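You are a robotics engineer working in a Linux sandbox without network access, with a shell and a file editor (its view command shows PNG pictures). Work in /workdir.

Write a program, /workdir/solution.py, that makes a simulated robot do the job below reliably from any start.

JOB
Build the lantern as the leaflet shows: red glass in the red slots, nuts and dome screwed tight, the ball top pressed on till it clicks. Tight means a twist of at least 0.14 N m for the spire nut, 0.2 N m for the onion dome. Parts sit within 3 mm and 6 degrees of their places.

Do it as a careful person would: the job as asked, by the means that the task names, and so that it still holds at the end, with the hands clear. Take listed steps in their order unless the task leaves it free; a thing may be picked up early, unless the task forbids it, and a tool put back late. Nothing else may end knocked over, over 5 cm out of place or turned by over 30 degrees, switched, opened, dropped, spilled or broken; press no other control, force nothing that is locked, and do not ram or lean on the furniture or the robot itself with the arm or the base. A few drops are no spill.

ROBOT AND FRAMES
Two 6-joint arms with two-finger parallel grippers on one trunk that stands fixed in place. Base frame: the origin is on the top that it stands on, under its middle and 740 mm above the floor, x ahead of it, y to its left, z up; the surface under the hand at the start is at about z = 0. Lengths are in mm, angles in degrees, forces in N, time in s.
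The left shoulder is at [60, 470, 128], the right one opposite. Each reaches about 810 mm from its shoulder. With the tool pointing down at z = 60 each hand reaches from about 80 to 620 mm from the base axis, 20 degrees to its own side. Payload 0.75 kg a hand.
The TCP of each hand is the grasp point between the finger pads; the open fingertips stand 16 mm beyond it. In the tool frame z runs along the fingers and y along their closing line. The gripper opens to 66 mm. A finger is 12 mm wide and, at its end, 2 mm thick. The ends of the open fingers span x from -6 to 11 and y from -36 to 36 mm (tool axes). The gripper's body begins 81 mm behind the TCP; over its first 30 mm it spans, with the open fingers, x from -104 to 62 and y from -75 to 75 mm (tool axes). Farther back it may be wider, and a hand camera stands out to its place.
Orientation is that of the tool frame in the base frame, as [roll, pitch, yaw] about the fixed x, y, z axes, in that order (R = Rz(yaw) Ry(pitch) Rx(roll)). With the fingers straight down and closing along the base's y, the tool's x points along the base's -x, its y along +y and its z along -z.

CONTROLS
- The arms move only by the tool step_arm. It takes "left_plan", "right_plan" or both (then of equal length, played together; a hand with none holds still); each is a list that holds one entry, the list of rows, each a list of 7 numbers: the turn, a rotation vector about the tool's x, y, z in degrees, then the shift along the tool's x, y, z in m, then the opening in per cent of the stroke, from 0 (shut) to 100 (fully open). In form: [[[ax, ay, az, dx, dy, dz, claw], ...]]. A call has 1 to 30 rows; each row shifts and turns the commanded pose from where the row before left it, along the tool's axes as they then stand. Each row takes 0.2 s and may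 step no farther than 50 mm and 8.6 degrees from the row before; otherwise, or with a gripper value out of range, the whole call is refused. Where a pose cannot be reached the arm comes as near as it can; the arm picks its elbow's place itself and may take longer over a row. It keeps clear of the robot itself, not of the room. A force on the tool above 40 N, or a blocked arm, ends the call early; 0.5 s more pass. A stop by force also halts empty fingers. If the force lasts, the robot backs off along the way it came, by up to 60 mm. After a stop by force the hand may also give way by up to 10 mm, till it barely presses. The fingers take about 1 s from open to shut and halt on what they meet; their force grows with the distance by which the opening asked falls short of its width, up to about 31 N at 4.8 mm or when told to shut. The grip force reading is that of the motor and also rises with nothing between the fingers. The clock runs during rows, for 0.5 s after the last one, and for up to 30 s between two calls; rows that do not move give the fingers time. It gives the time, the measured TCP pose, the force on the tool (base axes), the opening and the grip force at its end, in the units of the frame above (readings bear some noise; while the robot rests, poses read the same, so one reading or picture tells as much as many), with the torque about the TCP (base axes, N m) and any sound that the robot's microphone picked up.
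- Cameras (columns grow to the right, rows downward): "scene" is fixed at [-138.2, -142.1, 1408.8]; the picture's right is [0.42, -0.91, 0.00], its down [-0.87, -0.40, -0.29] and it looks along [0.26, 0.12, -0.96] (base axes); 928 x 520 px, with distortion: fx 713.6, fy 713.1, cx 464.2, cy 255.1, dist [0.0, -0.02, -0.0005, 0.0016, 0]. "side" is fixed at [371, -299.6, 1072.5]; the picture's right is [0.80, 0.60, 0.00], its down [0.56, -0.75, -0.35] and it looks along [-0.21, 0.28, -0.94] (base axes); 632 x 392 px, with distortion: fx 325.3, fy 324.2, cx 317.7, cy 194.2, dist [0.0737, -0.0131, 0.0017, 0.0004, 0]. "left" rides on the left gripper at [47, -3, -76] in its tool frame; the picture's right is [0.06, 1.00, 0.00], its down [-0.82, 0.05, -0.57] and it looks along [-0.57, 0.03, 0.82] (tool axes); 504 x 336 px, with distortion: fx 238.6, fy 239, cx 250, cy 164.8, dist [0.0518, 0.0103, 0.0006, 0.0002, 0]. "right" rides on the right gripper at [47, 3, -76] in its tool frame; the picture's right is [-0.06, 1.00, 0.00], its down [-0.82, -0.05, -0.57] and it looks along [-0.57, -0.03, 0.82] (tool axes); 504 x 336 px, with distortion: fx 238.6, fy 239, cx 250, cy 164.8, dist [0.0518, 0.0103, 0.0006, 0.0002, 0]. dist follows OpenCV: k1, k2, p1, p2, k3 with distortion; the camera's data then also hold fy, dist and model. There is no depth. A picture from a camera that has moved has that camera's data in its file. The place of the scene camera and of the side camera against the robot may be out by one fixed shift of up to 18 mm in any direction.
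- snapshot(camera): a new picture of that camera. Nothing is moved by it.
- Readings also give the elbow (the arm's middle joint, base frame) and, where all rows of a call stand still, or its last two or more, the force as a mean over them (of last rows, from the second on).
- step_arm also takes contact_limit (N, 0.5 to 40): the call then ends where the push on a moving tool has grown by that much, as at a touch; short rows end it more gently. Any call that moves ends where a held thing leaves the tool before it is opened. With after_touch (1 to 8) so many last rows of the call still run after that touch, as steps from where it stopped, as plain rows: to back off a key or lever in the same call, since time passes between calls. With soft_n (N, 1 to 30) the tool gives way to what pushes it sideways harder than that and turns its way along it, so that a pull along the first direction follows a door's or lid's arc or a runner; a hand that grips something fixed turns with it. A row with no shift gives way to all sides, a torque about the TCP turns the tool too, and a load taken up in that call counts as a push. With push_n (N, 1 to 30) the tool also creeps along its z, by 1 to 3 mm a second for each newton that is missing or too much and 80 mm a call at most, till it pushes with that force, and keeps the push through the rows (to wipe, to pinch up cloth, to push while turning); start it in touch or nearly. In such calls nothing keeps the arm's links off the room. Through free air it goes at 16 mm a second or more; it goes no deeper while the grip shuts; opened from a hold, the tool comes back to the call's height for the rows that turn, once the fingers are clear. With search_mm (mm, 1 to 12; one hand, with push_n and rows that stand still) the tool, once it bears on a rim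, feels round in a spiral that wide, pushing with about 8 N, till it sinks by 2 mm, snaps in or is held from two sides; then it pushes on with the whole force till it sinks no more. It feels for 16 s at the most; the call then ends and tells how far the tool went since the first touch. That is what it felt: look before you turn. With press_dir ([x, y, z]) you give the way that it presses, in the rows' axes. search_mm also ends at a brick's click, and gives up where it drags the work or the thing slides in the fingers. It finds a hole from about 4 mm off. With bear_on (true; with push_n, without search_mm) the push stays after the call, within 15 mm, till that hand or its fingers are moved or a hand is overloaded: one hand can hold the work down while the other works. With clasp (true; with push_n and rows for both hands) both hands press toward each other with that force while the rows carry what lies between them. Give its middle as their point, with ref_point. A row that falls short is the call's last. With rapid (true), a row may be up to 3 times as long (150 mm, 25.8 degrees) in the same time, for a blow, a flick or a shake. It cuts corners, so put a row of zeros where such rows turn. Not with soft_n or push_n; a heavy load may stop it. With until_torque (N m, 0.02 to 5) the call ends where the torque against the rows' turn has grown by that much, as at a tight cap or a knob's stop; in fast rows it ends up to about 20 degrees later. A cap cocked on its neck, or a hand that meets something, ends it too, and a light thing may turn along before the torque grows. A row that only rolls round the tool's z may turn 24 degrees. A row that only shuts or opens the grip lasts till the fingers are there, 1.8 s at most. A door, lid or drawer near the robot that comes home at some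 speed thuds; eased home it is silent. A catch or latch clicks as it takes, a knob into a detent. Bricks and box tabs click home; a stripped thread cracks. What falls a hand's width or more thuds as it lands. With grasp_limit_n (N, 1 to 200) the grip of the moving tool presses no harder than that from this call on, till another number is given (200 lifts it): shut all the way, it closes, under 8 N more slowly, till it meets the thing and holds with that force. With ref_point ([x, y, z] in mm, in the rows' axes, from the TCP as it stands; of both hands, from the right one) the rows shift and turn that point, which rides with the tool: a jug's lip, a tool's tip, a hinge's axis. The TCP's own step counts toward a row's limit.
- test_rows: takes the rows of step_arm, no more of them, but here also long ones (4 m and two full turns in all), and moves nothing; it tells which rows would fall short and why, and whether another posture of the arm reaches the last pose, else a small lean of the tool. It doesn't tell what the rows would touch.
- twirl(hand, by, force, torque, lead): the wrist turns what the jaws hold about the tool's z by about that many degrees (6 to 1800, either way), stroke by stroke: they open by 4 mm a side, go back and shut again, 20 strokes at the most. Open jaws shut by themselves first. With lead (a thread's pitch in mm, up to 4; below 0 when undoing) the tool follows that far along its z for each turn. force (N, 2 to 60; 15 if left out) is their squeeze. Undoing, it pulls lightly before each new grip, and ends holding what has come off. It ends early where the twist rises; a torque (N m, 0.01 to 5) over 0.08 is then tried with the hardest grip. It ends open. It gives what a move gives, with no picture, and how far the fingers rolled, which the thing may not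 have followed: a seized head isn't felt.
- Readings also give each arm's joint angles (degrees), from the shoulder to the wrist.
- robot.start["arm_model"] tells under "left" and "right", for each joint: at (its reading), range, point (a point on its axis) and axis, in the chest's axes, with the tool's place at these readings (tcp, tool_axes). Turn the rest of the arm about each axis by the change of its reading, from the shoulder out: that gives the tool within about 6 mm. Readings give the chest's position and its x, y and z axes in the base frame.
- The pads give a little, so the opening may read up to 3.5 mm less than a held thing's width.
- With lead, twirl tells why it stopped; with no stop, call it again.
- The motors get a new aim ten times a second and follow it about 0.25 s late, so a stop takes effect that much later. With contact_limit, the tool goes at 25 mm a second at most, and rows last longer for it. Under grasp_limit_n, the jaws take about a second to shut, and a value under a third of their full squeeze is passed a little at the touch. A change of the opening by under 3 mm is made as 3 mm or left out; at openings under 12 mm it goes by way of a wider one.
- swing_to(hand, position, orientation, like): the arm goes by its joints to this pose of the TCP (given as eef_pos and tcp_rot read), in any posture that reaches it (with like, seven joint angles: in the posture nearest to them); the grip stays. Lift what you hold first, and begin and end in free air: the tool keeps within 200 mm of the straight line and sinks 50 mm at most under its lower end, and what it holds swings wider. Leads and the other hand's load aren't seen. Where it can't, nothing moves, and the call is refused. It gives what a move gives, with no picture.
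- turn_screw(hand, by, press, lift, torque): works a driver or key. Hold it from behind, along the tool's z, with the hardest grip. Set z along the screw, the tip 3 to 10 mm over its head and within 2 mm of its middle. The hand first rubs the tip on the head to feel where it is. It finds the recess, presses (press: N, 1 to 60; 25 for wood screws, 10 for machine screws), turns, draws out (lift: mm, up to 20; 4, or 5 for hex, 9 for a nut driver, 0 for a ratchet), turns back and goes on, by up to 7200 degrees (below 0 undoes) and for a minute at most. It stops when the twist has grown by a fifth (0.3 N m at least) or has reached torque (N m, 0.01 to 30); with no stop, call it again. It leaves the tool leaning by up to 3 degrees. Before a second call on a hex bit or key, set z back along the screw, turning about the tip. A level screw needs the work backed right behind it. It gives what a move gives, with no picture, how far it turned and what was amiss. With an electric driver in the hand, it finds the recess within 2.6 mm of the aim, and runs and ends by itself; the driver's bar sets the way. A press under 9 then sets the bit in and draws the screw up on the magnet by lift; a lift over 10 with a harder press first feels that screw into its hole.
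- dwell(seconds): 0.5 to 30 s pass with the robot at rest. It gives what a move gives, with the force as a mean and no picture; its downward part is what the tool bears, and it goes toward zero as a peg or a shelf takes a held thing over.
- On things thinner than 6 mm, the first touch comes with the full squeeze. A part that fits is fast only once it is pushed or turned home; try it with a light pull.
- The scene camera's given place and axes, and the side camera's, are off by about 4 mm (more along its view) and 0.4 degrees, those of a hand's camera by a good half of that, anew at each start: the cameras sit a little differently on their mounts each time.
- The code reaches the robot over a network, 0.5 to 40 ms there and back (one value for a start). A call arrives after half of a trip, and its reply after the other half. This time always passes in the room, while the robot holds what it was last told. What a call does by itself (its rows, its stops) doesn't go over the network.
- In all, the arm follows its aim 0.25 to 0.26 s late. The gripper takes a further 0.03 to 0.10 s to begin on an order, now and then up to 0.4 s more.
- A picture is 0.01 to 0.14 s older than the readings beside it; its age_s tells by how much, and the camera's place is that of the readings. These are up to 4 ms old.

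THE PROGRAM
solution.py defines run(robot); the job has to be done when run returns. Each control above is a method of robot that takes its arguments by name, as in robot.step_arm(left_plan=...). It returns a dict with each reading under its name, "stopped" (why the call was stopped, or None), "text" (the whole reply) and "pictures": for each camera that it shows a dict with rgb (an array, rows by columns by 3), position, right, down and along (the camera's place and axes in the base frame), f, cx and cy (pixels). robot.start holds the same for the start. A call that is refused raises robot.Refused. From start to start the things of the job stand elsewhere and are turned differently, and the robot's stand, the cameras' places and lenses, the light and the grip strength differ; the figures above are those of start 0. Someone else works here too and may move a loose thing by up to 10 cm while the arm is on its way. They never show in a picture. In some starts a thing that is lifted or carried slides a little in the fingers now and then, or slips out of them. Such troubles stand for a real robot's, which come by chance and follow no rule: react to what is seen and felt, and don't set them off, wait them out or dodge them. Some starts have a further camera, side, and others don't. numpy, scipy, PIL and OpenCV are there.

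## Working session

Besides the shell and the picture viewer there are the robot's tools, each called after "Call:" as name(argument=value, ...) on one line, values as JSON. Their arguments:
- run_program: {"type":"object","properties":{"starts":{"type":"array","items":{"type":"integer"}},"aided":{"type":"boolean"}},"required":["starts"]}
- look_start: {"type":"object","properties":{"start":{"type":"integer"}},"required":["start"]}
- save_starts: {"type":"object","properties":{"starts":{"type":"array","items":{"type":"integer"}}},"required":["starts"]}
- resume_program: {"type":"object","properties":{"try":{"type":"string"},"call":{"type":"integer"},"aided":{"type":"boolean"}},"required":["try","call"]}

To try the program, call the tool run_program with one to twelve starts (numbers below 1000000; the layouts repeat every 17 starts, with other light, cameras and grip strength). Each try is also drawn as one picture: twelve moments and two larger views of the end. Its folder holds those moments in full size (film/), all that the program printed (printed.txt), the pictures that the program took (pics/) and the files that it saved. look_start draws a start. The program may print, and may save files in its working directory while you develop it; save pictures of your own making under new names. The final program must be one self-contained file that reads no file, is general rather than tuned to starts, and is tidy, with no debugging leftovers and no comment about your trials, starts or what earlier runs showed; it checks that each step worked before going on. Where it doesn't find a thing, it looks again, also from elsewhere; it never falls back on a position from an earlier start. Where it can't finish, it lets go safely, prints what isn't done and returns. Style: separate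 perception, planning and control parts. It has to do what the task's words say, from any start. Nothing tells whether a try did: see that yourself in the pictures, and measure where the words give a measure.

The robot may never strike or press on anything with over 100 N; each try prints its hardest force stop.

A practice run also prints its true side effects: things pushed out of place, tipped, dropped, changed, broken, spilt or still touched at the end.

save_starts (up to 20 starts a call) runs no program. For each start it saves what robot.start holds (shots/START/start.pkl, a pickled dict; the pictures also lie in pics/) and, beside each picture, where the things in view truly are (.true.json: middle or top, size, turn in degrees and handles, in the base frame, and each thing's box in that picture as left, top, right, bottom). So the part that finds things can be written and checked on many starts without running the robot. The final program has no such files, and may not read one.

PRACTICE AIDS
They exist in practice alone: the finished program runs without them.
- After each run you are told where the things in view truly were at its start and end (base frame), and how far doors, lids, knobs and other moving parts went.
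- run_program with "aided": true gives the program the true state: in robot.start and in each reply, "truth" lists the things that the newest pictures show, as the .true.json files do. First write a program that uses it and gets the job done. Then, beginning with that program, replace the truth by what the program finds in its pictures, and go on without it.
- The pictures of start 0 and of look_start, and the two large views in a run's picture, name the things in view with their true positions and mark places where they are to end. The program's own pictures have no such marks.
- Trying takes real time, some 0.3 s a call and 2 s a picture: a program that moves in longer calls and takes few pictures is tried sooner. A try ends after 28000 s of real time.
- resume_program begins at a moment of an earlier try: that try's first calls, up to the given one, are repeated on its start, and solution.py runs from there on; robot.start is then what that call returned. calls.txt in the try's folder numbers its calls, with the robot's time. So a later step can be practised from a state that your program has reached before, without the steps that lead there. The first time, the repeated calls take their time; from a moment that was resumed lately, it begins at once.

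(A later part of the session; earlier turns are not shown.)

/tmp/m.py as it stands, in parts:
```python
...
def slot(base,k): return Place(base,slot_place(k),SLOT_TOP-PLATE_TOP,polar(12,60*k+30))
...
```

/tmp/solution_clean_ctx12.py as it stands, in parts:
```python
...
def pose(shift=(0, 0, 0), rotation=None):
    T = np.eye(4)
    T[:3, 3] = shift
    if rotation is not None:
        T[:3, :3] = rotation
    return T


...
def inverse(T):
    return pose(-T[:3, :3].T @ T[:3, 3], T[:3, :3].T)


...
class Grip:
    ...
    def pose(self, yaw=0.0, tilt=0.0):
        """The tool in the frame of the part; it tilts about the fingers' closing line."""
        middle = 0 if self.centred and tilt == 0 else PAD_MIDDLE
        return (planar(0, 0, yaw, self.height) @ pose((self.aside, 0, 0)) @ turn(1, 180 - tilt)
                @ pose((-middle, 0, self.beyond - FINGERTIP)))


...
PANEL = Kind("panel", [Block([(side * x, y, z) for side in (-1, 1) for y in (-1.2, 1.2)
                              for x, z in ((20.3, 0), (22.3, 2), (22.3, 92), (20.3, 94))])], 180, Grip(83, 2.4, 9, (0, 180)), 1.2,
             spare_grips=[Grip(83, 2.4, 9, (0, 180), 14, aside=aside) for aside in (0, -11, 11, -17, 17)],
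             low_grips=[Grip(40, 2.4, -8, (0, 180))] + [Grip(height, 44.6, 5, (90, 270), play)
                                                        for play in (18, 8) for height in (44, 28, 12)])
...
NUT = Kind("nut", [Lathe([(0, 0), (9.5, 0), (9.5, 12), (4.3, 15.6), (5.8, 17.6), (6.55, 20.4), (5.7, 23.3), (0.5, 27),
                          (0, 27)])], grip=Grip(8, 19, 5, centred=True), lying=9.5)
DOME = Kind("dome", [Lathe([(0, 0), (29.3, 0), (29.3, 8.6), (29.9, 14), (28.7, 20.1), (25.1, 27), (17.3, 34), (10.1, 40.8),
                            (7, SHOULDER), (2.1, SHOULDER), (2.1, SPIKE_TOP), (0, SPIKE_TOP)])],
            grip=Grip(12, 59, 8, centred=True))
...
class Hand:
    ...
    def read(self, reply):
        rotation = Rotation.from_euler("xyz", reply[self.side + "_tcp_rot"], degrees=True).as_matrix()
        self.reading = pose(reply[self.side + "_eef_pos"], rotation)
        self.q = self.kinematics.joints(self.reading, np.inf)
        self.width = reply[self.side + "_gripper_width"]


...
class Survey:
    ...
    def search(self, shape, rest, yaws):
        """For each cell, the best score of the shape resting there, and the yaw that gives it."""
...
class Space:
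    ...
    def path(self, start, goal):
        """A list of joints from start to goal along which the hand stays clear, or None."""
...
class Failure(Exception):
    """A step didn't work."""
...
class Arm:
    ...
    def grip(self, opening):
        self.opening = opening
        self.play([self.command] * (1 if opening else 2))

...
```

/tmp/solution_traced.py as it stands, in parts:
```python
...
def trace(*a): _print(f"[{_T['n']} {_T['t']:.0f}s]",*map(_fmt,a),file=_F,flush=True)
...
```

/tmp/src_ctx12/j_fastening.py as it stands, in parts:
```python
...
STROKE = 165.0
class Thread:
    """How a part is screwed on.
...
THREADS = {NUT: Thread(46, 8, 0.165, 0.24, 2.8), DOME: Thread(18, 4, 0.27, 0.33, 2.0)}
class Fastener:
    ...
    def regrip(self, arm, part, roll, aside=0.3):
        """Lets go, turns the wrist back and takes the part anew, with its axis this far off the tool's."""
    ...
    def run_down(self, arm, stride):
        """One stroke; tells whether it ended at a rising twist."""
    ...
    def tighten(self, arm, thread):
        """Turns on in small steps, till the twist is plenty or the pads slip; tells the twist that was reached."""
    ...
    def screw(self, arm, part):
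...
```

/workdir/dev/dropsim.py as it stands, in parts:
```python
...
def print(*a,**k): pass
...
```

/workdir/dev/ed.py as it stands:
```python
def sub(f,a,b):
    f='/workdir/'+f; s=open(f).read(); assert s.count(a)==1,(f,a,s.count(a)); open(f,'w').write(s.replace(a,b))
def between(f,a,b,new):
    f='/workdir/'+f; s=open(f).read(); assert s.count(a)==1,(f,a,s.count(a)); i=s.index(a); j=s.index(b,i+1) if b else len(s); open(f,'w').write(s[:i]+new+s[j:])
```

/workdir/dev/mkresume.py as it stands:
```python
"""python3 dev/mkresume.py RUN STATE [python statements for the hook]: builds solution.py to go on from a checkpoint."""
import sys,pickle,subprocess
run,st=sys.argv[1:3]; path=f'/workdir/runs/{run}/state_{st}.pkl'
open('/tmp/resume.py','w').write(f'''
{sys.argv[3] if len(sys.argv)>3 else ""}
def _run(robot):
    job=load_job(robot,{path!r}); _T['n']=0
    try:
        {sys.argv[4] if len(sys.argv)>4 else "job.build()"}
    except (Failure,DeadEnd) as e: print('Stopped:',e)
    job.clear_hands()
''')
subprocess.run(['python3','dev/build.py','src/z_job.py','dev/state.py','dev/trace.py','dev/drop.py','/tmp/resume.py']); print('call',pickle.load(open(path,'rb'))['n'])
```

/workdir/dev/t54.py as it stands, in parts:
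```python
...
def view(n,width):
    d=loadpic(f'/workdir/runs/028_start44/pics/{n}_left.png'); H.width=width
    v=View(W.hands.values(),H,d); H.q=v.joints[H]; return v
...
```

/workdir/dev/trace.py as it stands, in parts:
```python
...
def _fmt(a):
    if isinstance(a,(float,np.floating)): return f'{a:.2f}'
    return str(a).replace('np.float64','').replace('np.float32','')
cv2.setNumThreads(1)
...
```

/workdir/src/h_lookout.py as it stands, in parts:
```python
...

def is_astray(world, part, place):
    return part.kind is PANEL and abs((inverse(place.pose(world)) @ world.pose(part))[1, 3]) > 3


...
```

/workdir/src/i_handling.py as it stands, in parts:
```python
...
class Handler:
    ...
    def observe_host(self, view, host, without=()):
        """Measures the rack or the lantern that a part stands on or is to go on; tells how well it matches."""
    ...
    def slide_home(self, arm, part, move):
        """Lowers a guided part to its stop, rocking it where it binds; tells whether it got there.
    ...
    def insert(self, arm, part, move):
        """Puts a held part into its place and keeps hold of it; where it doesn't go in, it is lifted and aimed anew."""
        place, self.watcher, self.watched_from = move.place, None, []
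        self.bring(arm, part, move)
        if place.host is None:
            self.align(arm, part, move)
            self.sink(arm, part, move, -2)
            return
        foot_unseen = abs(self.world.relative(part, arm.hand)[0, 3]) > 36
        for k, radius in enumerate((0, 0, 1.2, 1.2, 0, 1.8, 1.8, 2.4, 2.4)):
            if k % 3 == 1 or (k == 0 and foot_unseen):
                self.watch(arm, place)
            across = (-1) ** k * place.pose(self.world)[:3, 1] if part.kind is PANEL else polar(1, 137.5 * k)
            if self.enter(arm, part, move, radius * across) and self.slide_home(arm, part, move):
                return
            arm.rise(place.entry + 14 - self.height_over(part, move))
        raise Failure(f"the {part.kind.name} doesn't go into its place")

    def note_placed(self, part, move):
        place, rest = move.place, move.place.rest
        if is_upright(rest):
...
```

View /tmp/a.png

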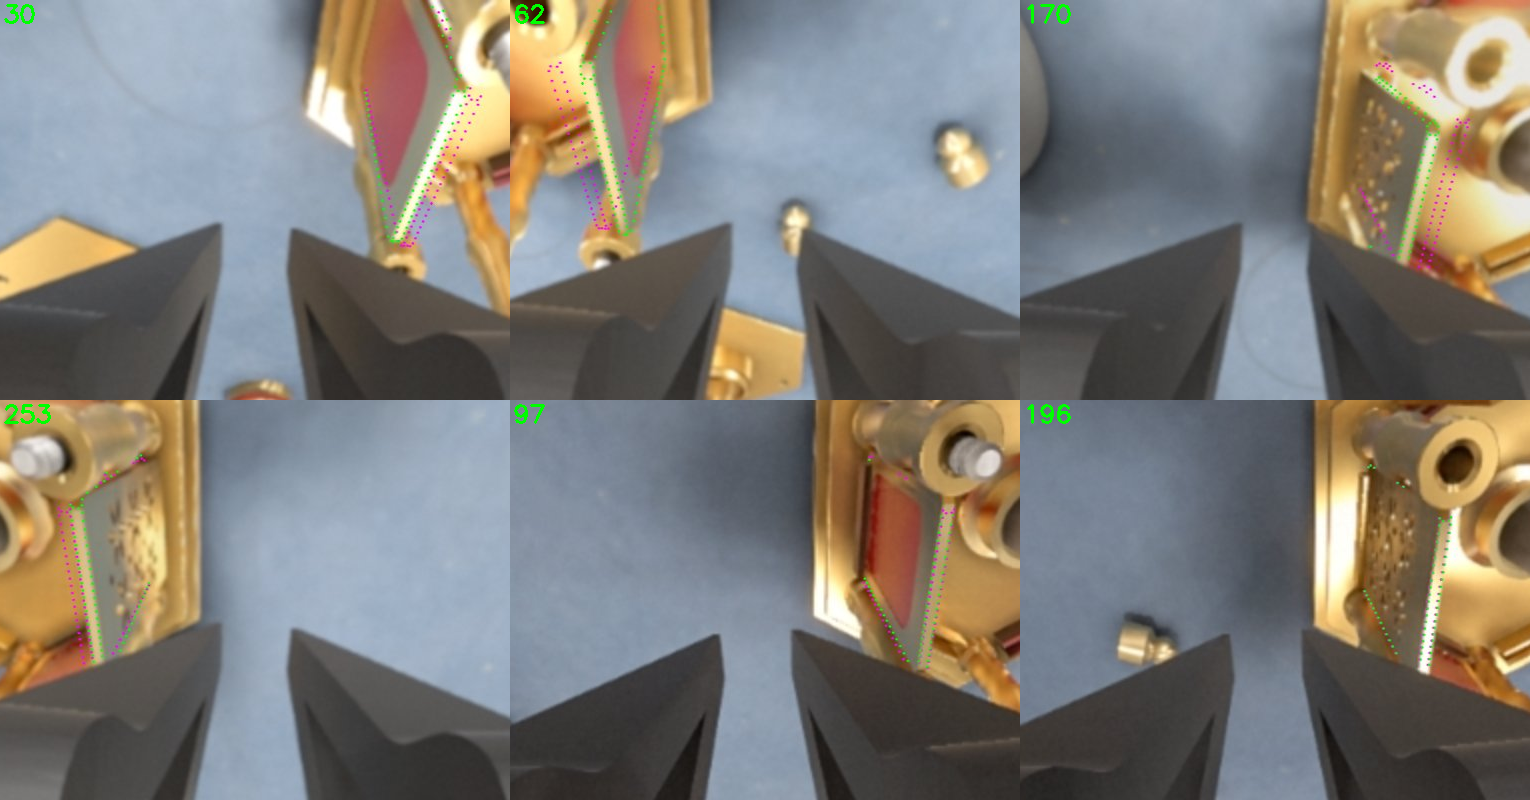

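```bash
cd /workdir; export OMP_NUM_THREADS=1 OPENBLAS_NUM_THREADS=1; python3 - <<'E'
import sys; sys.path.insert(0,'dev')
from ed import *
sub('src/i_handling.py','''and self.slide_home(arm, part, move):
                return
''','''and self.slide_home(arm, part, move):
                if part.kind is PANEL:
                    self.observe_host(arm.view(), place.host)
                    trace("across", (inverse(place.pose(self.world)) @ self.world.pose(part))[:3, 3])
                if not is_astray(self.world, part, place):
                    return
''')
sub('src/h_lookout.py','''def is_astray(world, part, place):
''','''def is_astray(world, part, place):
    """Whether a part is a panel whose foot stands beside its slot."""
''')
E
python3 dev/mkresume.py 029_start47 done8 "$(cat /tmp/hook.txt)" "[job.fit_all(*job.steps()[k]) for k in (3,4)]"; python3 dev/names.py
```

```text
call 312
unused ['finger_solids']
unused methods []
```

Call:
resume_program(try="029_start47", call=312, aided=true)

```text
start 47: the program ran to its end; ended at 733 s after 275 calls; force stops 0; side effects: none; picture: runs/031_start47/film.png
truly, at the start (base frame, mm): lantern base middle [229.0, -54.0, 63.0], turned -102.0 degrees; candle socket middle [558.0, -321.0, 14.0], turned 9.0 degrees; short candle middle [410.0, -6.0, 29.0], turned 93.0 degrees; lantern column middle [133.0, 337.0, 60.0], turned -98.0 degrees; pierced brass panel middle [343.0, 357.0, 59.0], turned -52.0 degrees; lantern column middle [126.0, 288.0, 60.0], turned -98.0 degrees; red glass panel middle [288.0, 218.0, 59.0], turned -52.0 degrees; lantern column middle [119.0, 238.0, 60.0], turned -98.0 degrees; pierced brass panel middle [325.0, 311.0, 59.0], turned -52.0 degrees; lantern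 column middle [112.0, 189.0, 60.0], turned -98.0 degrees; red glass panel middle [269.0, 172.0, 59.0], turned -52.0 degrees; lantern column middle [105.0, 139.0, 60.0], turned -98.0 degrees; pierced brass panel middle [306.0, 265.0, 59.0], turned -52.0 degrees; lantern column middle [98.0, 90.0, 60.0], turned -98.0 degrees; red glass panel middle [250.0, 125.0, 59.0], turned -52.0 degrees; lantern roof middle [247.0, -329.0, 14.0], turned -96.0 degrees
truly, at the end (base frame, mm): lantern base middle [229.0, -54.0, 63.0], turned -102.0 degrees; candle socket middle [229.0, -55.0, 30.0], turned 118.0 degrees; short candle middle [229.0, -55.0, 57.0], turned 83.0 degrees; lantern column middle [242.0, 7.0, 64.0], turned -162.0 degrees; pierced brass panel middle [264.0, -17.0, 63.0], turned -42.0 degrees; lantern column middle [183.0, -13.0, 64.0], turned -101.0 degrees; red glass panel middle [212.0, 0.0, 63.0], turned -162.0 degrees; lantern column middle [288.0, -35.0, 64.0], turned -85.0 degrees; pierced brass panel middle [177.0, -43.0, 63.0], turned -102.0 degrees; lantern column middle [170.0, -74.0, 64.0], turned -100.0 degrees; red glass panel middle [282.0, -66.0, 63.0], turned -102.0 degrees; lantern column middle [276.0, -96.0, 64.0], turned -133.0 degrees; pierced brass panel middle [245.0, -105.0, 63.0], turned -162.0 degrees; lantern column middle [217.0, -115.0, 64.0], turned -162.0 degrees; red glass panel middle [192.0, -95.0, 63.0], turned -42.0 degrees; lantern roof middle [247.0, -329.0, 14.0], turned -96.0 degrees
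troubles 0 | [273 726s] CHECKPOINT done14 call 273 | [275 733s] real 322.79 cpu 37.74 MB 200
```

```bash
cd /workdir; grep -E "MISPLACE|CHECKED|TROUBLE|across|sink|watcher|PRINT" runs/031_start47/trace.txt | cut -c1-180
```

```text
[15 452s] MISPLACE 6.50
[25 459s] sink 4.00 reached 8.07 [ 1.29 -1.49  4.08 -0.27 -0.25 -0.21] [0.1, -4.3, 5.6]
[26 460s] sink 0.00 reached 3.66 [ 1.27 -0.93  3.68 -0.27 -0.25 -0.25] [0.7, -4.3, 4.9]
[27 460s] sink -2.00 reached 1.44 [-2.44 -3.27  3.44 -0.55 -0.14 -0.09] [2.8, -28.0, 2.3]
[28 460s] across [ 0.42 -4.08  1.47]
[30 466s] watcher [ -46.52 -139.89  153.35] [-0.75  0.66  0.  ]
[40 472s] sink 4.00 reached 2.08 [-0.2  -0.61 -1.92 -0.05 -0.14 -0.44] [5.8, -12.1, 5.7]
[41 473s] sink -2.00 reached -1.14 [-0.3  -0.97  0.86 -0.26 -0.09 -0.52] [4.1, -17.5, 13.7]
[42 473s] across [ 0.44 -0.95 -1.12]
[46 477s] CHECKED [ 1.17 -0.24  0.01 -1.82  0.36 -0.03] [190.15 -93.12  63.04] TRUE red glass panel [191.0, -94.0, 63.0] yaw -42.0 tilt 2 z [16.0, 110.0]
[62 498s] MISPLACE 7.50
[70 504s] sink 4.00 reached 5.92 [ 0.63 -0.91  1.91 -0.07  0.13  0.04] [1.5, -3.0, 5.9]
[71 505s] sink -2.00 reached 0.32 [ 4.19 -1.4   2.32 -0.42  0.    0.23] [13.5, -22.1, 2.0]
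[72 505s] across [-0.51 -4.46  0.34]
[74 511s] watcher [ 28.84 -94.25 141.12] [0.2  0.98 0.  ]
[85 518s] sink 4.00 reached 7.43 [ 0.32 -0.45  3.43 -0.14  0.06  0.08] [4.7, -9.3, 5.1]
[86 519s] sink 0.00 reached 4.72 [ 0.62 -1.48  4.72 -0.35  0.1   0.26] [2.9, -4.7, 4.8]
[87 520s] sink -2.00 reached 2.22 [ 0.49 -1.38  4.22 -0.35  0.1   0.24] [3.4, -6.3, 4.2]
[88 520s] across [-1.31 -0.68  2.17]
[92 524s] CHECKED [-1.51 -0.78  0.43 -0.43  0.06 -0.04] [281.01 -65.31  63.72] TRUE red glass panel [282.0, -66.0, 63.0] yaw -102.0 tilt 0 z [16.0, 110.0]
[108 546s] MISPLACE -6.50
[118 554s] sink 4.00 reached 10.62 [ 1.13 -0.58  6.62 -0.22 -0.3   0.02] [3.8, -11.2, 4.4]
[120 559s] watcher [ 144.15 -134.85  180.36] [0.95 0.31 0.  ]
[127 564s] sink 4.00 reached 6.67 [ 0.66 -0.5   2.67 -0.18 -0.26 -0.01] [0.1, -2.1, 6.4]
[128 565s] sink 0.00 reached 2.46 [ 0.7  -0.17  2.46 -0.28 -0.29 -0.03] [0.9, -3.4, 5.1]
[129 566s] sink -2.00 reached 0.36 [ 0.84 -0.22  2.36 -0.18 -0.25 -0.04] [0.3, -2.4, 5.7]
[130 566s] across [-0.73  0.45  0.35]
[134 570s] CHECKED [ 0.31 -0.34  0.18 -3.31 -0.08  0.07] [210.42  -0.12  63.36] TRUE red glass panel [212.0, 0.0, 63.0] yaw -162.0 tilt 3 z [16.0, 110.0]
[150 595s] MISPLACE 6.50
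[156 599s] sink 4.00 reached 3.41 [ 0.25  0.01 -0.57  0.18 -0.02 -0.05] [0.0, -4.4, 5.6]
[157 600s] sink -2.00 reached -0.54 [-4.64 -1.13  1.46 -0.06  0.24 -0.17] [-7.3, 25.9, -2.1]
[158 600s] across [ 2.06 -4.36 -0.56]
[160 607s] watcher [ 151.45 -128.8   181.47] [0.21 0.98 0.  ]
[167 612s] sink 4.00 reached 4.40 [ 0.12  0.24  0.4  -0.02 -0.15  0.45] [-2.3, 9.8, -3.3]
[168 612s] sink -2.00 reached -0.23 [ 0.55 -0.47  1.77 -0.22 -0.11  0.42] [3.8, -17.0, 14.1]
[169 612s] across [ 0.3   0.63 -0.24]
[173 616s] CHECKED [-0.72 -0.43 -0.27 -0.05  0.01  0.05] [175.2  -43.7   62.89] TRUE pierced brass panel [177.0, -44.0, 63.0] yaw -102.0 tilt 0 z [16.0, 110.0]
[194 645s] sink 4.00 reached 4.83 [-0.15  0.69  0.83  0.23 -0.07 -0.21] [1.2, 1.7, 4.7]
[195 646s] sink -2.00 reached 0.33 [-0.18  1.33  2.33  0.32 -0.04 -0.21] [2.4, 4.6, 12.3]
[196 646s] across [0.09 1.25 0.32]
[200 650s] CHECKED [-0.55  0.01  0.15  0.07  0.1   0.12] [ 244.38 -104.81   63.38] TRUE pierced brass panel [245.0, -105.0, 63.0] yaw -162.0 tilt 0 z [16.0, 110.0]
[216 673s] MISPLACE 0
[222 678s] sink 4.00 reached 2.02 [ 0.47  1.03 -1.98  0.08  0.04  0.14] [2.6, -8.1, 5.6]
[223 679s] sink -2.00 reached -0.30 [ 0.98  0.9   1.7  -0.25 -0.1   0.11] [0.3, -1.6, 8.7]
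[224 679s] across [-1.06  0.77 -0.31]
[228 683s] CHECKED [ 1.05 -0.19  0.28 -0.33 -0.06 -0.02] [175.08 -41.51  63.43] TRUE pierced brass panel [177.0, -43.0, 63.0] yaw -102.0 tilt 0 z [16.0, 110.0]
[243 701s] MISPLACE 7
[252 707s] sink 4.00 reached 6.18 [-0.14 -0.85  2.16 -0.17  0.03  0.01] [4.5, -8.1, 4.7]
[253 708s] sink 0.00 reached 4.28 [ 0.37 -1.36  4.26 -0.23 -0.04 -0.  ] [2.0, -3.1, 5.4]
[254 709s] sink -2.00 reached 2.19 [ 4.5   2.03  4.19 -0.11 -0.04  0.4 ] [-8.0, 24.5, -4.5]
[255 709s] across [-1.93 -4.54  2.1 ]
[257 715s] watcher [ -73.82 -171.67  193.72] [-0.75  0.66  0.  ]
[267 721s] sink 4.00 reached 4.44 [-0.04 -0.55  0.44 -0.16 -0.17 -0.04] [6.9, -18.4, 3.5]
[268 722s] sink -2.00 reached 0.23 [ 0.28 -1.38  2.23 -0.37 -0.25 -0.08] [3.1, -9.7, 5.1]
[269 722s] across [-1.01  0.93  0.22]
[273 726s] CHECKED [-0.69  0.25  0.02 -3.41 -0.2  -0.13] [262.68 -15.88  63.33] TRUE pierced brass panel [264.0, -17.0, 63.0] yaw -42.0 tilt 3 z [16.0, 110.0]
```

```bash
cd /workdir; sed -i 's/world.pose(part))\[1, 3\]) > 3$/world.pose(part))[1, 3]) > 2.7/' src/h_lookout.py; grep -n "2.7" src/h_lookout.py; cat src/j_fastening.py; awk -F'[[ ]' '$2>=1005 && $2<=1085' runs/029_start48/trace.txt | grep -v settle | cut -c1-170 | head -70
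```

```text
23:    return part.kind is PANEL and abs((inverse(place.pose(world)) @ world.pose(part))[1, 3]) > 2.7

# ======================================================================================
# Skills: fastening
# ======================================================================================

STROKE = 165.0


class Thread:
    """How a part is screwed on.

    stride: the turn between two checks of the twist near the seat. step: the turn between them when tightening.
    tight: the twist reading, in N m, that counts as tight, with a margin. plenty: the one at which tightening ends.
    aside: how far off the tool's axis the part is taken for tightening, as it creeps along the pads.
    """

    def __init__(self, stride, step, tight, plenty, aside):
        self.stride, self.step, self.tight, self.plenty, self.aside = stride, step, tight, plenty, aside


THREADS = {NUT: Thread(46, 8, 0.165, 0.24, 2.8), DOME: Thread(18, 4, 0.27, 0.33, 2.0)}


class Fastener:
    """Screws and presses parts home that sit at the start of their threads or pegs."""

    def __init__(self, handler):
        self.handler, self.lookout, self.world = handler, handler.lookout, handler.world

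    def measure(self, arm, part):
        """The height of a part over its seat."""
        view = arm.view()
        self.handler.observe_host(view, part.parent, [part])
        if not self.lookout.observe(view, part, np.diag([0.1, 0.1, 1.0, 0.1, 0.1, 0]) ** 2):
            raise Missing(part, "on the lantern")
        return (self.world.pose(part) - part.place.pose(self.world))[2, 3]

    def over(self, arm, part):
        """The upright tool pose that grips a part with the wrist turned as it is."""
        x, y, z = self.world.pose(part)[:3, 3]
        return planar(x, y, heading(-arm.tool[:, 0]), z) @ part.grip.pose()

    def regrip(self, arm, part, roll, aside=0.3):
        """Lets go, turns the wrist back and takes the part anew, with its axis this far off the tool's."""
        arm.release(part.grip)
        arm.roll(roll)
        height = self.measure(arm, part)
        arm.settle(self.over(arm, part) @ pose((-aside, 0, 0)), np.array([0, 0, 10.0]), [0.5], (1.0, 2.0, 3.0))
        arm.grip(0)
        self.handler.check_width(arm, part)
        trace("regrip", height, self.world.relative(part, arm.hand)[:3, 3])
        return height

    def run_down(self, arm, stride):
        """One stroke; tells whether it ended at a rising twist."""
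        twists = []
        for angle in np.arange(STROKE, arm.hand.q[5] + 5, -stride)[::-1]:
            arm.roll(angle)
            twists.append(arm.twist)
            if arm.twist > 0.12:
                break
        trace("run", np.array(twists), arm.hand.width)
        return max(twists, default=0) > 0.12

    def tighten(self, arm, thread):
        """Turns on in small steps, till the twist is plenty or the pads slip; tells the twist that was reached."""
        twists, axis = [], pose((thread.aside, 0, 0))
        arm.relax()
        arm.play(arm.led([arm.goal]))
        while len(twists) * thread.step < 64 and sum(twist > thread.plenty for twist in twists) < 2:
            arm.play([arm.command @ axis @ turn(2, thread.step) @ inverse(axis)])
            twists.append(arm.twist)
        trace("tighten", np.array(twists), arm.hand.width)
        return np.mean(sorted(twists)[-3:])

    def screw(self, arm, part):
        thread, tries = THREADS[part.kind], 0
        self.run_down(arm, thread.stride)
        for _ in range(16):
            height = self.regrip(arm, part, -STROKE)
            if self.run_down(arm, 165 if part.kind is NUT and height > 1.5 else thread.stride):
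                self.regrip(arm, part, -30.0, thread.aside)
                if self.tighten(arm, thread) > thread.tight:
                    return
                tries += 1
                if tries == 4:
                    break
        raise Failure(f"the {part.kind.name} doesn't get tight")

    @staticmethod
    def push_till_click(arm, forces):
        for force in [*forces, None]:
            if "snap" in arm.sounds or "click" in arm.sounds:
                return True
            if force:
                arm.push(force)
                trace("push", force, arm.sounds, arm.hand.width)
        return False

    def on_top(self, arm, ball):
        """The tool pose with the fingertips on the ball's top; it leans about the ball's middle as far as the reach needs."""
        space, middle = Space(self.world, arm.hand, 0), carry(self.world.pose(ball), (0, 0, ball.grip.height))
        across = np.cross(unit((arm.kinematics.shoulder - middle) * (1, 1, 0)), DOWN)
        poses = [pose(middle) @ from_twist(np.r_[0, 0, 0, lean * across]) @ pose(-middle) @ lifted(self.over(arm, ball), 17.5)
                 for lean in range(0, 36, 5)]
        return next((T for T in poses if space.joints(lifted(T, 22)) is not None), poses[-1])

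    def press(self, arm, ball):
        """Presses the ball till it clicks: held at first, then with the fingertips on its top."""
        if self.handler.holds(arm, ball.grip):
            if self.push_till_click(arm, (13, 16)):
                return
            self.handler.let_go(arm, ball)
        self.measure(arm, ball)
        arm.grip(12.5)
        arm.settle(self.on_top(arm, ball), np.array([0, 0, FINGERTIP]), (18, 10.5, 4.5, 0), (0.8, 2.0, 3.0))
        clicked = self.push_till_click(arm, (16, 20, 25))
        arm.rise(10)
        if not clicked:
            raise Failure(f"the {ball.kind.name} doesn't click")

    def fasten(self, arm, part, move):
        self.lookout.use(arm)
        if not self.handler.holds(arm, part.grip):
            arm.travel(lifted(self.world.pose(part) @ move.hold, HOVER), part.grip.opening)
            if part.kind is not BALL:
                self.regrip(arm, part, arm.hand.q[5])
        (self.press if part.kind is BALL else self.screw)(arm, part)
        self.handler.let_go(arm, part)
[1005 1305s] lifted 57.40 [ 437.52 -406.62   36.2 ]
[1008 1310s] fit 1008 base None
[1008 1310s] fit 1008 roof match 0.58 n 122 cost 3.24 d [ 0.33 -0.25 -0.75  0.02 -0.14  0.24]
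[1008 1310s] fit 1008 dome match 0.55 n 269 cost 1.16 d [ 0.15  0.26  0.13 -0.11 -0.79  0.  ]
[1008 1310s] held 57.40 [ 0.17  0.17  0.12 -0.1  -0.78 -0.  ]
[1012 1314s] sink 0.40 reached 2.05 [ 1.03 -0.84  1.65  0.02  0.04 -0.02] [4.7, 11.9, 16.1]
[1013 1315s] sink -1.70 reached 1.95 [ 1.15 -0.81  3.65  0.11 -0.01 -0.02] [4.8, 10.2, 16.9]
[1022 1322s] run [0.   0.02 0.08 0.01 0.02 0.07 0.07 0.03 0.04] 57.20
[1025 1326s] fit 1025 base None
[1025 1326s] fit 1025 roof match 0.79 n 92 cost 6.23 d [ 0.16  0.57  0.16 -0.02 -0.    0.32]
[1025 1326s] fit 1025 dome match 0.51 n 285 cost 7.43 d [-2.1   0.02 -1.32 -0.17  1.19  0.01]
[1028 1330s] regrip 1.03 [ 0.46 -0.89 19.91]
[1041 1340s] run [0.08 0.05 0.08 0.11 0.11 0.12 0.1  0.1  0.09 0.01 0.06 0.09 0.14] 57.40
[1044 1342s] fit 1044 base None
[1044 1342s] fit 1044 roof match 0.56 n 145 cost 6.29 d [ 1.    5.66  0.17 -0.05  0.03 -3.94] LOOSE
[1044 1342s] fit 1044 dome None
[1044 1342s] PRINT Trouble: the dome is not on the lantern.
[1044 1342s] TROUBLE the dome is not on the lantern [265.   -39.65 163.49] ['fasten', 'screw', 'regrip', 'measure'] 
[1044 1342s] CHECKPOINT trouble1044 call 1044
[1049 1349s] fit 1047 dome match 0.69 n 120 cost 1.45 d [ 0.04 -1.09 -0.78 -0.83 -0.45  0.02]
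[1049 1349s] fit 1049 dome match 0.76 n 120 cost 4.09 d [-0.14  0.9  -0.48  0.73  0.01  0.  ]
[1054 1358s] fit 1054 base None
[1054 1358s] fit 1054 roof match 0.83 n 111 cost 2.79 d [-0.08 -0.6  -0.38 -0.07 -0.04  0.29]
[1054 1358s] fit 1054 dome match 0.70 n 200 cost 2.96 d [ 0.2  -0.35  1.75 -0.06 -0.23 -0.03]
[1057 1363s] regrip 1.66 [-0.04 -0.99 19.3 ]
[1074 1376s] run [0.04 0.03 0.07 0.04 0.1  0.06 0.03 0.06 0.05 0.08 0.04 0.1  0.1  0.09 0.02 0.03 0.23] 57.90
[1077 1381s] fit 1077 base None
[1077 1381s] fit 1077 roof match 0.77 n 107 cost 2.28 d [ 0.24  0.32 -0.16 -0.   -0.07  0.13]
[1077 1381s] fit 1077 dome match 0.48 n 281 cost 3.52 d [ 0.38  0.   -1.5   0.14 -0.04  0.01]
[1080 1384s] regrip 0.38 [-0.07 -1.17 21.85]
[1081 1385s] run [0.34] 58.10
[1084 1388s] fit 1084 base None
[1084 1388s] fit 1084 roof match 0.87 n 105 cost 1.81 d [ 0.04  0.04  0.2  -0.09  0.01 -0.15]
[1084 1388s] fit 1084 dome match 0.62 n 268 cost 1.80 d [-0.2   0.07 -0.19 -0.12  0.18  0.01]
```

```bash
cd /workdir; for s in 44 42 46 47 48 49 50 51; do echo "== $s"; grep -E "\] (tighten|push)" runs/029_start$s/trace.txt | cut -d']' -f2- | cut -c1-130; done
```

```text
== 44
 tighten [0.21 0.25 0.21 0.19 0.33] 18.00
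 tighten [0.26 0.09 0.16 0.17 0.21 0.23 0.22 0.13] 18.00
 tighten [0.16 0.19 0.21 0.18 0.1  0.15 0.21 0.11] 17.80
 tighten [0.2  0.25 0.36 0.47] 57.80
 push 13  18.20
 push 16 snap 18.20
== 42
 tighten [0.27 0.24 0.2  0.29] 18.00
 tighten [0.1  0.19 0.15 0.27 0.31] 17.70
 tighten [0.25 0.35] 18.00
 tighten [0.22 0.29 0.35 0.41] 57.90
 push 13  18.00
 push 16 snap 18.00
== 46
 tighten [0.15 0.24 0.17 0.26 0.28] 17.70
 tighten [0.17 0.18 0.25 0.23 0.32] 17.70
 tighten [0.25 0.26] 17.70
 tighten [0.1  0.1  0.09 0.07 0.1  0.11 0.1  0.11 0.14 0.1  0.12 0.04 0.08 0.08 0.11 0.1 ] 58.00
 tighten [0.37 0.42] 57.50
 push 13 snap 18.20
== 47
 tighten [0.2  0.27 0.2  0.16 0.19 0.26] 17.80
 tighten [0.3  0.22 0.16 0.25] 17.80
 tighten [0.25 0.2  0.29] 17.60
 tighten [0.34 0.43] 58.00
 push 13  18.10
 push 16 snap 18.10
== 48
 tighten [0.26 0.19 0.19 0.23 0.19 0.24 0.25] 18.00
 tighten [0.2  0.17 0.22 0.22 0.24 0.21 0.17 0.26] 17.80
 tighten [0.15 0.19 0.2  0.15 0.13 0.24 0.11 0.19] 17.80
 tighten [0.32 0.42 0.39] 57.90
 push 13  18.30
 push 16 snap 18.30
== 49
 tighten [0.23 0.23 0.24 0.19 0.24 0.2  0.23 0.23] 17.90
 tighten [0.19 0.21 0.19 0.27 0.24 0.13 0.23 0.17] 17.70
 tighten [0.25 0.13 0.15 0.23 0.17 0.26] 17.70
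 tighten [0.21 0.26 0.34 0.36] 57.50
 push 13  17.90
 push 16 snap 18.20
== 50
 tighten [0.17 0.21 0.23 0.23 0.15 0.19 0.22 0.18] 17.70
 tighten [0.21 0.27 0.31] 18.00
 tighten [0.27 0.27] 17.70
 tighten [0.23 0.35 0.43] 57.80
 push 13  18.00
 push 16 snap 18.00
== 51
 tighten [0.31 0.29] 17.70
 tighten [0.29 0.24 0.31] 17.70
 tighten [0.27 0.21 0.18 0.3 ] 17.70
 tighten [0.29 0.29 0.39 0.4 ] 58.00
 push 13  17.70
 push 16 snap 16.70
```

```bash
cd /workdir; for s in 44 42 50; do echo "== $s"; grep -E "FOUND nut" runs/029_start$s/trace.txt | cut -c1-120; grep -B5 -A14 "TROUBLE the nut" runs/029_start$s/trace.txt | grep -E "fit.*nut|identify|TROUBLE|move|patches" | cut -c1-170; done; grep -h "rack after" runs/029*/trace.txt | awk '{print $7/$6}' | sort -n | sed -n '1,5p' | tr '\n' ' '
```

```text
== 44
[99 194s] FOUND nut False [ 240.85 -167.95    9.05] -68.44 -0.01
[99 194s] FOUND nut False [ 337.45 -188.      9.32] 42.51 -0.00
[99 194s] FOUND nut False [ 210.27 -274.59    8.97] -47.13 -0.00
[629 868s] fit 629 nut match 0.73 n 71 cost 4.88 d [-3.72 -1.09  0.92 -0.11 -0.18 -0.05]
[629 868s] move nut right 7.66 tilt 42.00 grip 8 19 5 direct False [110.   -65.     0.33]
[633 882s] fit 633 nut match 0.01 n 79 cost 1.41 d [ 0.1   1.1  -0.09 -0.54  0.02  0.05]
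[633 882s] TROUBLE the nut is not where it was [ 210.24 -274.74    9.02] ['take', 'observe_loose'] 
[640 896s] patches [(0.97, (166.0), (-331.0))]
== 42
[100 186s] FOUND nut False [467.37   0.11   9.13] -166.21 0.00
[100 186s] FOUND nut False [ 312.1  -301.15    9.32] 5.94 -0.00
[100 186s] FOUND nut False [ 116.45 -231.9     8.9 ] -14.24 0.00
[575 733s] fit 575 nut match 0.80 n 70 cost 1.18 d [-1.09 -0.06  0.35  0.18 -0.04 -0.01]
[575 733s] move nut right 6.79 tilt 42.00 grip 8 19 5 direct False [ 110.   -125.      0.33]
[577 742s] fit 577 nut match 0.02 n 78 cost 6.91 d [-0.71  1.97 -0.93 -0.57 -0.05  0.11]
[577 742s] TROUBLE the nut is not where it was [ 116.33 -231.94    8.88] ['take', 'observe_loose'] 
[584 753s] patches [(0.97, (25.0), (-225.0))]
[588 760s] identify [  25.   -225.39   10.  ] [('nut', (1.24), 0), ('ball', (1.1), 1), ('nut', (0.99), 1)]
== 50
[101 203s] FOUND nut False [207.48 -60.39   9.43] 160.37 0.00
[101 203s] FOUND nut False [ 97.99 -61.78   8.9 ] -110.69 -0.00
[101 203s] FOUND nut False [460.68  81.26   9.22] 177.27 0.00
[714 925s] move nut right 4.61 tilt 0.00 grip 8 19 5 direct True [370.81 -31.98 116.92]
[716 928s] fit 716 nut match 0.02 n 71 cost 1.74 d [-1.29  0.01 -0.18 -0.02 -0.01  0.01]
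[716 928s] TROUBLE the nut is not where it was [155.33 -76.8   13.58] ['take', 'observe_loose'] 
[723 937s] patches [(0.96, (209.0), (-61.0))]
[727 946s] identify [208.71 -60.5   10.  ] [('nut', (1.63), 1), ('ball', (1.27), 1), ('nut', (1.11), 0)]
0 0 0.797468 0.802632 0.808219 
```

```bash
cd /workdir; export OMP_NUM_THREADS=1 OPENBLAS_NUM_THREADS=1; cat > dev/t56.py <<'E'
import pickle,glob,numpy as np,re
np.set_printoptions(precision=3,suppress=True,linewidth=200)
for r in sorted(glob.glob('runs/029_*')):
    L=pickle.load(open(r+'/log.pkl','rb')); back={'left':[],'right':[]}; rest={'left':[],'right':[]}; grip=[]
    for n,name,k,o in L:
        if name!='step_arm': continue
        for h in back:
            if h+'_plan' in k:
                R=np.array(k[h+'_plan'][0])
                if np.abs(R[:,[0,1,3,4,5]]).max()==0 and R[-1,6]>0 and R[:,2].sum()<-60: back[h].append(o[h+'_wrist_torque'][2])
                if R[-1,6]==0 and 17<o[h+'_gripper_width']<19: grip.append(o[h+'_grip_force'])
    T=open(r+'/trace.txt').read(); free=[];tight=[]
    for l in T.split('\n'):
        m=re.search(r'\] (run|tighten) \[(.*)\] (\d+)',l)
        if m and int(m[3])<25:
            v=[float(x) for x in m[2].split()]
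            if m[1]=='run': free+=[x for x in v[:-1]]
            else: tight.append(np.mean(v[1:]))
    print(r[-7:],{h:(len(v),round(np.mean(v),3),round(np.std(v),3)) for h,v in back.items() if v},'free',len(free),round(np.mean(free),3),round(np.std(free),3),'tight',np.array(tight),'grip',np.median(grip))
E
python3 dev/t56.py | sed 's/np.float64//g'
```

```text
start42 {'right': (24, (-0.011), (0.019))} free 47 0.027 0.029 tight [0.243 0.23  0.35 ] grip 33.0
start44 {'left': (14, (-0.009), (0.024)), 'right': (10, (-0.009), (0.031))} free 36 0.026 0.04 tight [0.245 0.173 0.164] grip 24.0
start46 {'right': (25, (-0.007), (0.027))} free 54 0.035 0.027 tight [0.238 0.245 0.26 ] grip 33.0
start47 {'right': (24, (0.009), (0.021))} free 48 0.03 0.027 tight [0.216 0.21  0.245] grip 32.0
start48 {'left': (7, (0.001), (0.018)), 'right': (17, (0.0), (0.02))} free 39 0.038 0.029 tight [0.215 0.213 0.173] grip 23.0
start49 {'left': (7, (-0.001), (0.017)), 'right': (17, (-0.005), (0.026))} free 48 0.029 0.032 tight [0.223 0.206 0.188] grip 33.0
start50 {'left': (7, (-0.004), (0.027)), 'right': (16, (-0.008), (0.022))} free 36 0.034 0.032 tight [0.201 0.29  0.27 ] grip 33.0
start51 {'left': (17, (-0.011), (0.022)), 'right': (7, (-0.014), (0.02))} free 54 0.035 0.023 tight [0.29  0.275 0.23 ] grip 33.0
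```

```bash
cd /workdir; export OMP_NUM_THREADS=1 OPENBLAS_NUM_THREADS=1; python3 - <<'E'
import sys; sys.path.insert(0,'dev')
from ed import *
sub('src/j_fastening.py','''Thread(46, 8, 0.165, 0.24, 2.8), DOME: Thread(18, 4, 0.27, 0.33, 2.0)''','''Thread(46, 8, 0.16, 0.24, 2.8), DOME: Thread(18, 4, 0.23, 0.33, 2.0)''')
sub('src/j_fastening.py','''        return np.mean(sorted(twists)[-3:])
''','''        return max(np.mean(twists[k:k + 3]) for k in range(max(len(twists) - 2, 1)))
''')
between('src/j_fastening.py','''    def screw(self''','''    @staticmethod''','''    def screw(self, arm, part):
        """Screws a part down and tightens it; where the twist has little to spare, it does so up to three times."""
        thread, twists = THREADS[part.kind], []
        self.run_down(arm, thread.stride)
        for _ in range(16):
            height = self.regrip(arm, part, -STROKE)
            if self.run_down(arm, 165 if part.kind is NUT and height > 1.5 else thread.stride):
                self.regrip(arm, part, -30.0, thread.aside)
                twists.append(self.tighten(arm, thread))
                if max(twists) > thread.tight * (1.25 if len(twists) < 3 else 1):
                    return
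                if len(twists) == 5:
                    break
        raise Failure(f"the {part.kind.name} doesn't get tight")

''')
E
python3 dev/mkresume.py 025_start36 done13 "_DROP['p']=0" "job.build()"; grep -E "TROUBLE|PRINT|HUNTED" runs/025_start36/trace.txt | cut -c1-200
```

```text
call 546
[433 592s] PRINT The left arm stopped: stopped in row 4 (left hand): the held thing left the tool; the commanded pose is now the measured one
[434 592s] PRINT Trouble: the left arm was stopped on its way.
[434 592s] TROUBLE the left arm was stopped on its way [279.24 234.45 186.44] ['insert', 'bring', '_travel2', 'travel', 'follow'] TRUE pierced brass panel [378.0, 319.0, 59.0] yaw -29.0 tilt 2 z [12.0
[448 617s] HUNTED panel 4016.34 match 0.90 shares [0.84, 0.95, 0.94] [319.53 323.58   9.12] tilt 88.40 head -84.38 TRUE pierced brass panel [321.0, 324.0, 8.0] yaw 6.0 tilt 91 z [0.0, 16.0]
[448 617s] PRINT no arm can bring this panel to that place
[502 695s] PRINT no arm can bring this panel to that place
[546 755s] PRINT no arm can bring this panel to that place
[546 755s] PRINT Stopped: no panel can be brought to its place.
[548 779s] PRINT Not fitted: panel, roof, dome, ball, nut, nut, nut
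```

Call:
resume_program(try="025_start36", call=546, aided=true)

```text
start 36: the program ran to its end; ended at 1889 s after 827 calls; force stops 2, the hardest at 40 N; side effects: none; picture: runs/032_start36/film.png
truly, at the start (base frame, mm): lantern base middle [266.0, -19.0, 63.0], turned -93.0 degrees; candle socket middle [398.0, -93.0, 14.0], turned 98.0 degrees; short candle middle [165.0, -350.0, 29.0], turned -128.0 degrees; lantern column middle [248.0, 364.0, 60.0], turned -80.0 degrees; pierced brass panel middle [377.0, 369.0, 59.0], turned -29.0 degrees; lantern column middle [257.0, 314.0, 60.0], turned -80.0 degrees; red glass panel middle [379.0, 219.0, 59.0], turned -29.0 degrees; lantern column middle [266.0, 265.0, 60.0], turned -80.0 degrees; pierced brass panel middle [377.0, 319.0, 59.0], turned -29.0 degrees; lantern column middle [275.0, 216.0, 60.0], turned -80.0 degrees; red glass panel middle [379.0, 169.0, 59.0], turned -29.0 degrees; lantern column middle [284.0, 167.0, 60.0], turned -80.0 degrees; pierced brass panel middle [378.0, 269.0, 59.0], turned -29.0 degrees; lantern column middle [293.0, 118.0, 60.0], turned -80.0 degrees; red glass panel middle [380.0, 119.0, 59.0], turned -29.0 degrees; lantern roof middle [301.0, -295.0, 14.0], turned -89.0 degrees
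truly, at the end (base frame, mm): lantern base middle [264.0, -17.0, 63.0], turned -95.0 degrees; lantern column middle [270.0, 45.0, 64.0], turned -110.0 degrees; pierced brass panel middle [211.0, -14.0, 63.0], turned -95.0 degrees; lantern column middle [214.0, 19.0, 64.0], turned -132.0 degrees; red glass panel middle [241.0, 31.0, 63.0], turned 25.0 degrees; lantern column middle [321.0, 10.0, 64.0], turned -93.0 degrees; lantern column middle [208.0, -43.0, 64.0], turned -109.0 degrees; red glass panel middle [318.0, -21.0, 63.0], turned -95.0 degrees; pierced brass panel middle [296.0, 26.0, 63.0], turned 145.0 degrees; lantern roof middle [265.0, -17.0, 126.0], turned -95.0 degrees; spire nut middle [208.0, -43.0, 129.0], turned 162.0 degrees; spire nut middle [315.0, -52.0, 129.0], turned 113.0 degrees; spire nut middle [269.0, 45.0, 129.0], turned -113.0 degrees; onion dome middle [265.0, -17.0, 162.0], turned 62.0 degrees; ball top middle [265.0, -17.0, 193.0], turned 102.0 degrees; column board middle [270.0, 241.0, 14.0], turned -80.0 degrees
troubles 5 | [826 1885s] CHECKPOINT done20 call 826 | [827 1889s] real 1247.38 cpu 156.61 MB 206
```

```bash
cd /workdir; grep -E "TROUBLE|PRINT|HUNTED|DONE|move |offered|tighten|push|across" runs/032_start36/trace.txt | cut -c1-200
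```

```text
[0 0s] move panel left -2.38 tilt 88.39 grip 83 2.40 9 direct False [300.88 513.65   7.79]
[22 813s] HUNTED panel 4762.05 match 0.96 shares [0.91, 0.91, 0.91] [315.67 440.9    2.69] tilt 89.85 head -89.01 TRUE pierced brass panel [317.0, 442.0, 1.0] yaw 1.0 tilt 90 z [0.0, 2.0]
[22 813s] move panel left 0.88 tilt 90.00 grip 44 44.60 5 direct False [81.93 21.2   1.2 ]
[47 852s] move panel right 5.79 tilt 90.00 grip 44 44.60 5 direct False [170.   0. 200.]
[53 871s] PRINT Trouble: the panel is not where it was.
[53 871s] TROUBLE the panel is not where it was [124.76  39.08   1.12] ['take', 'observe_loose'] TRUE pierced brass panel [44.0, 50.0, 1.0] yaw 115.0 tilt 90 z [0.0, 2.0]
[67 908s] HUNTED panel 2731.66 match 0.91 shares [0.92, 0.93, 0.93] [44.02 49.92 -0.81] tilt 91.11 head -155.24 TRUE pierced brass panel [44.0, 50.0, 1.0] yaw 115.0 tilt 90 z [0.0, 2.0]
[67 908s] move panel right 3.41 tilt 105.00 grip 12 44.60 5 direct False [  67.06 -135.88    1.2 ]
[79 945s] PRINT The right arm stopped: stopped in row 8 (right hand): the force on the tool passed its limit at 40 N (the readings are from after the stop) (hand on the robot's body); the commanded po
[80 946s] PRINT Trouble: the right arm was stopped on its way.
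[80 946s] TROUBLE the right arm was stopped on its way [ 55.91 -13.74  26.77] ['_insert2', 'insert', 'bring', '_travel2', 'travel', 'follow'] TRUE pierced brass panel [57.0, -14.0, 23.0] yaw 154.0 til
[81 947s] PRINT Trouble: the right arm has no clear way.
[81 947s] TROUBLE the right arm has no clear way [ 61.62 -13.75  78.55] ['_insert2', 'insert', 'bring', '_travel2', 'travel'] TRUE pierced brass panel [73.0, 2.0, 48.0] yaw 155.0 tilt 151 z [5.0, 91.0
[82 949s] PRINT Trouble: the right arm has no clear way.
[82 949s] TROUBLE the right arm has no clear way [ 62.8  -13.42 132.19] ['_insert2', 'insert', 'bring', '_travel2', 'travel'] TRUE pierced brass panel [76.0, 5.0, 101.0] yaw 154.0 tilt 156 z [56.0, 14
[93 965s] move panel right 7.67 tilt 90.00 grip 44 44.60 5 direct False [290.   0. 150.]
[103 976s] PRINT The right arm stopped: stopped in row 1 (right hand): the force on the tool passed its limit at 40 N (the readings are from after the stop); the commanded pose is now the measured one
[108 987s] offered [290.03  -0.46 147.3 ] [-0.01  0.    1.  ] [ 41.38  60.13  47.03  82.95 107.27  66.74]
[108 987s] move panel left 5.93 tilt 20.00 grip 83 2.40 9 direct True [294.14  25.97  16.69]
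[137 1021s] across [-0.87  0.5   1.82]
[141 1025s] DONE 14 panel [294.48  25.66  63.83] TRUE pierced brass panel [296.0, 26.0, 63.0] yaw 147.0 tilt 0 z [16.0, 110.0]
[141 1025s] move nut right 10.22 tilt 90.00 grip 8 19 5 direct False [97.54 94.79  9.5 ]
[161 1064s] move nut left 7.89 tilt 42.00 grip 8 19 5 direct False [170.   175.     0.33]
[186 1104s] move nut left 11.49 tilt 82.00 grip 8 19 5 direct False [112.76  94.31   9.5 ]
[205 1137s] move nut left 7.10 tilt 46.00 grip 8 19 5 direct False [110.   100.     0.99]
[229 1171s] move nut left 7.93 tilt 42.00 grip 8 19 5 direct False [185.   100.     0.33]
[249 1202s] move roof right 3.41 tilt 0.00 grip 13 56.40 7 direct True [264.   -18.86 112.68]
[278 1240s] DONE 15 roof [264.1  -18.67 126.81] TRUE lantern roof [266.0, -18.0, 126.0] yaw -93.0 tilt 0 z [112.0, 140.0]
[278 1240s] move nut right 4.34 tilt 0.00 grip 8 19 5 direct True [316.37 -52.78 116.78]
[290 1254s] PRINT The right arm stopped: stopped in row 3 (right hand): the held thing left the tool; the commanded pose is now the measured one
[291 1255s] PRINT Trouble: the nut is not in the right hand.
[291 1255s] TROUBLE the nut is not in the right hand [110.17  99.92  33.76] ['take', 'check_width'] TRUE spire nut [113.0, 100.0, 14.0] yaw 169.0 tilt 0 z [0.0, 27.0]
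[305 1285s] move nut right 5.43 tilt 0.00 grip 8 19 5 direct True [316.56 -52.75 116.77]
[419 1430s] tighten [0.26 0.2  0.19 0.24 0.19 0.21 0.21 0.19] 18.20
[421 1432s] DONE 16 nut [315.61 -53.82 129.49] TRUE spire nut [187.0, 100.0, 14.0] yaw -176.0 tilt 0 z [0.0, 27.0]
[421 1432s] move nut left 8.03 tilt 20.00 grip 8 19 5 direct False [110. 100.   0.]
[449 1473s] move nut left 4.46 tilt 0.00 grip 8 19 5 direct True [207.99 -47.16 116.54]
[577 1614s] tighten [0.21 0.22 0.17 0.14 0.21 0.18 0.24 0.21] 18.20
[579 1617s] DONE 17 nut [206.17 -44.32 128.54] TRUE spire nut [208.0, -44.0, 129.0] yaw 161.0 tilt 0 z [116.0, 143.0]
[579 1617s] move nut left 4.59 tilt 0.00 grip 8 19 5 direct True [268.45  43.78 116.71]
[692 1748s] tighten [0.22 0.16 0.21 0.19 0.11 0.17 0.24 0.14] 17.80
[720 1772s] tighten [0.17 0.16 0.22 0.24 0.15 0.13 0.18 0.18] 17.80
[722 1774s] DONE 18 nut [267.41  44.33 129.38] TRUE spire nut [208.0, -43.0, 129.0] yaw 162.0 tilt 0 z [116.0, 143.0]
[722 1774s] move dome right 3.49 tilt 0.00 grip 12 59 8 direct True [262.78 -17.61 134.76]
[801 1853s] tighten [0.36 0.38] 58.10
[803 1855s] DONE 19 dome [263.43 -16.81 163.06] 
[803 1855s] move ball right 3.25 tilt 10.00 grip 12 20 7 direct True [263.49 -16.77 183.06]
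[822 1879s] push 13  18.20
[824 1883s] push 16 snap 18.20
[826 1885s] DONE 20 ball [263.48 -16.99 195.61] 
```

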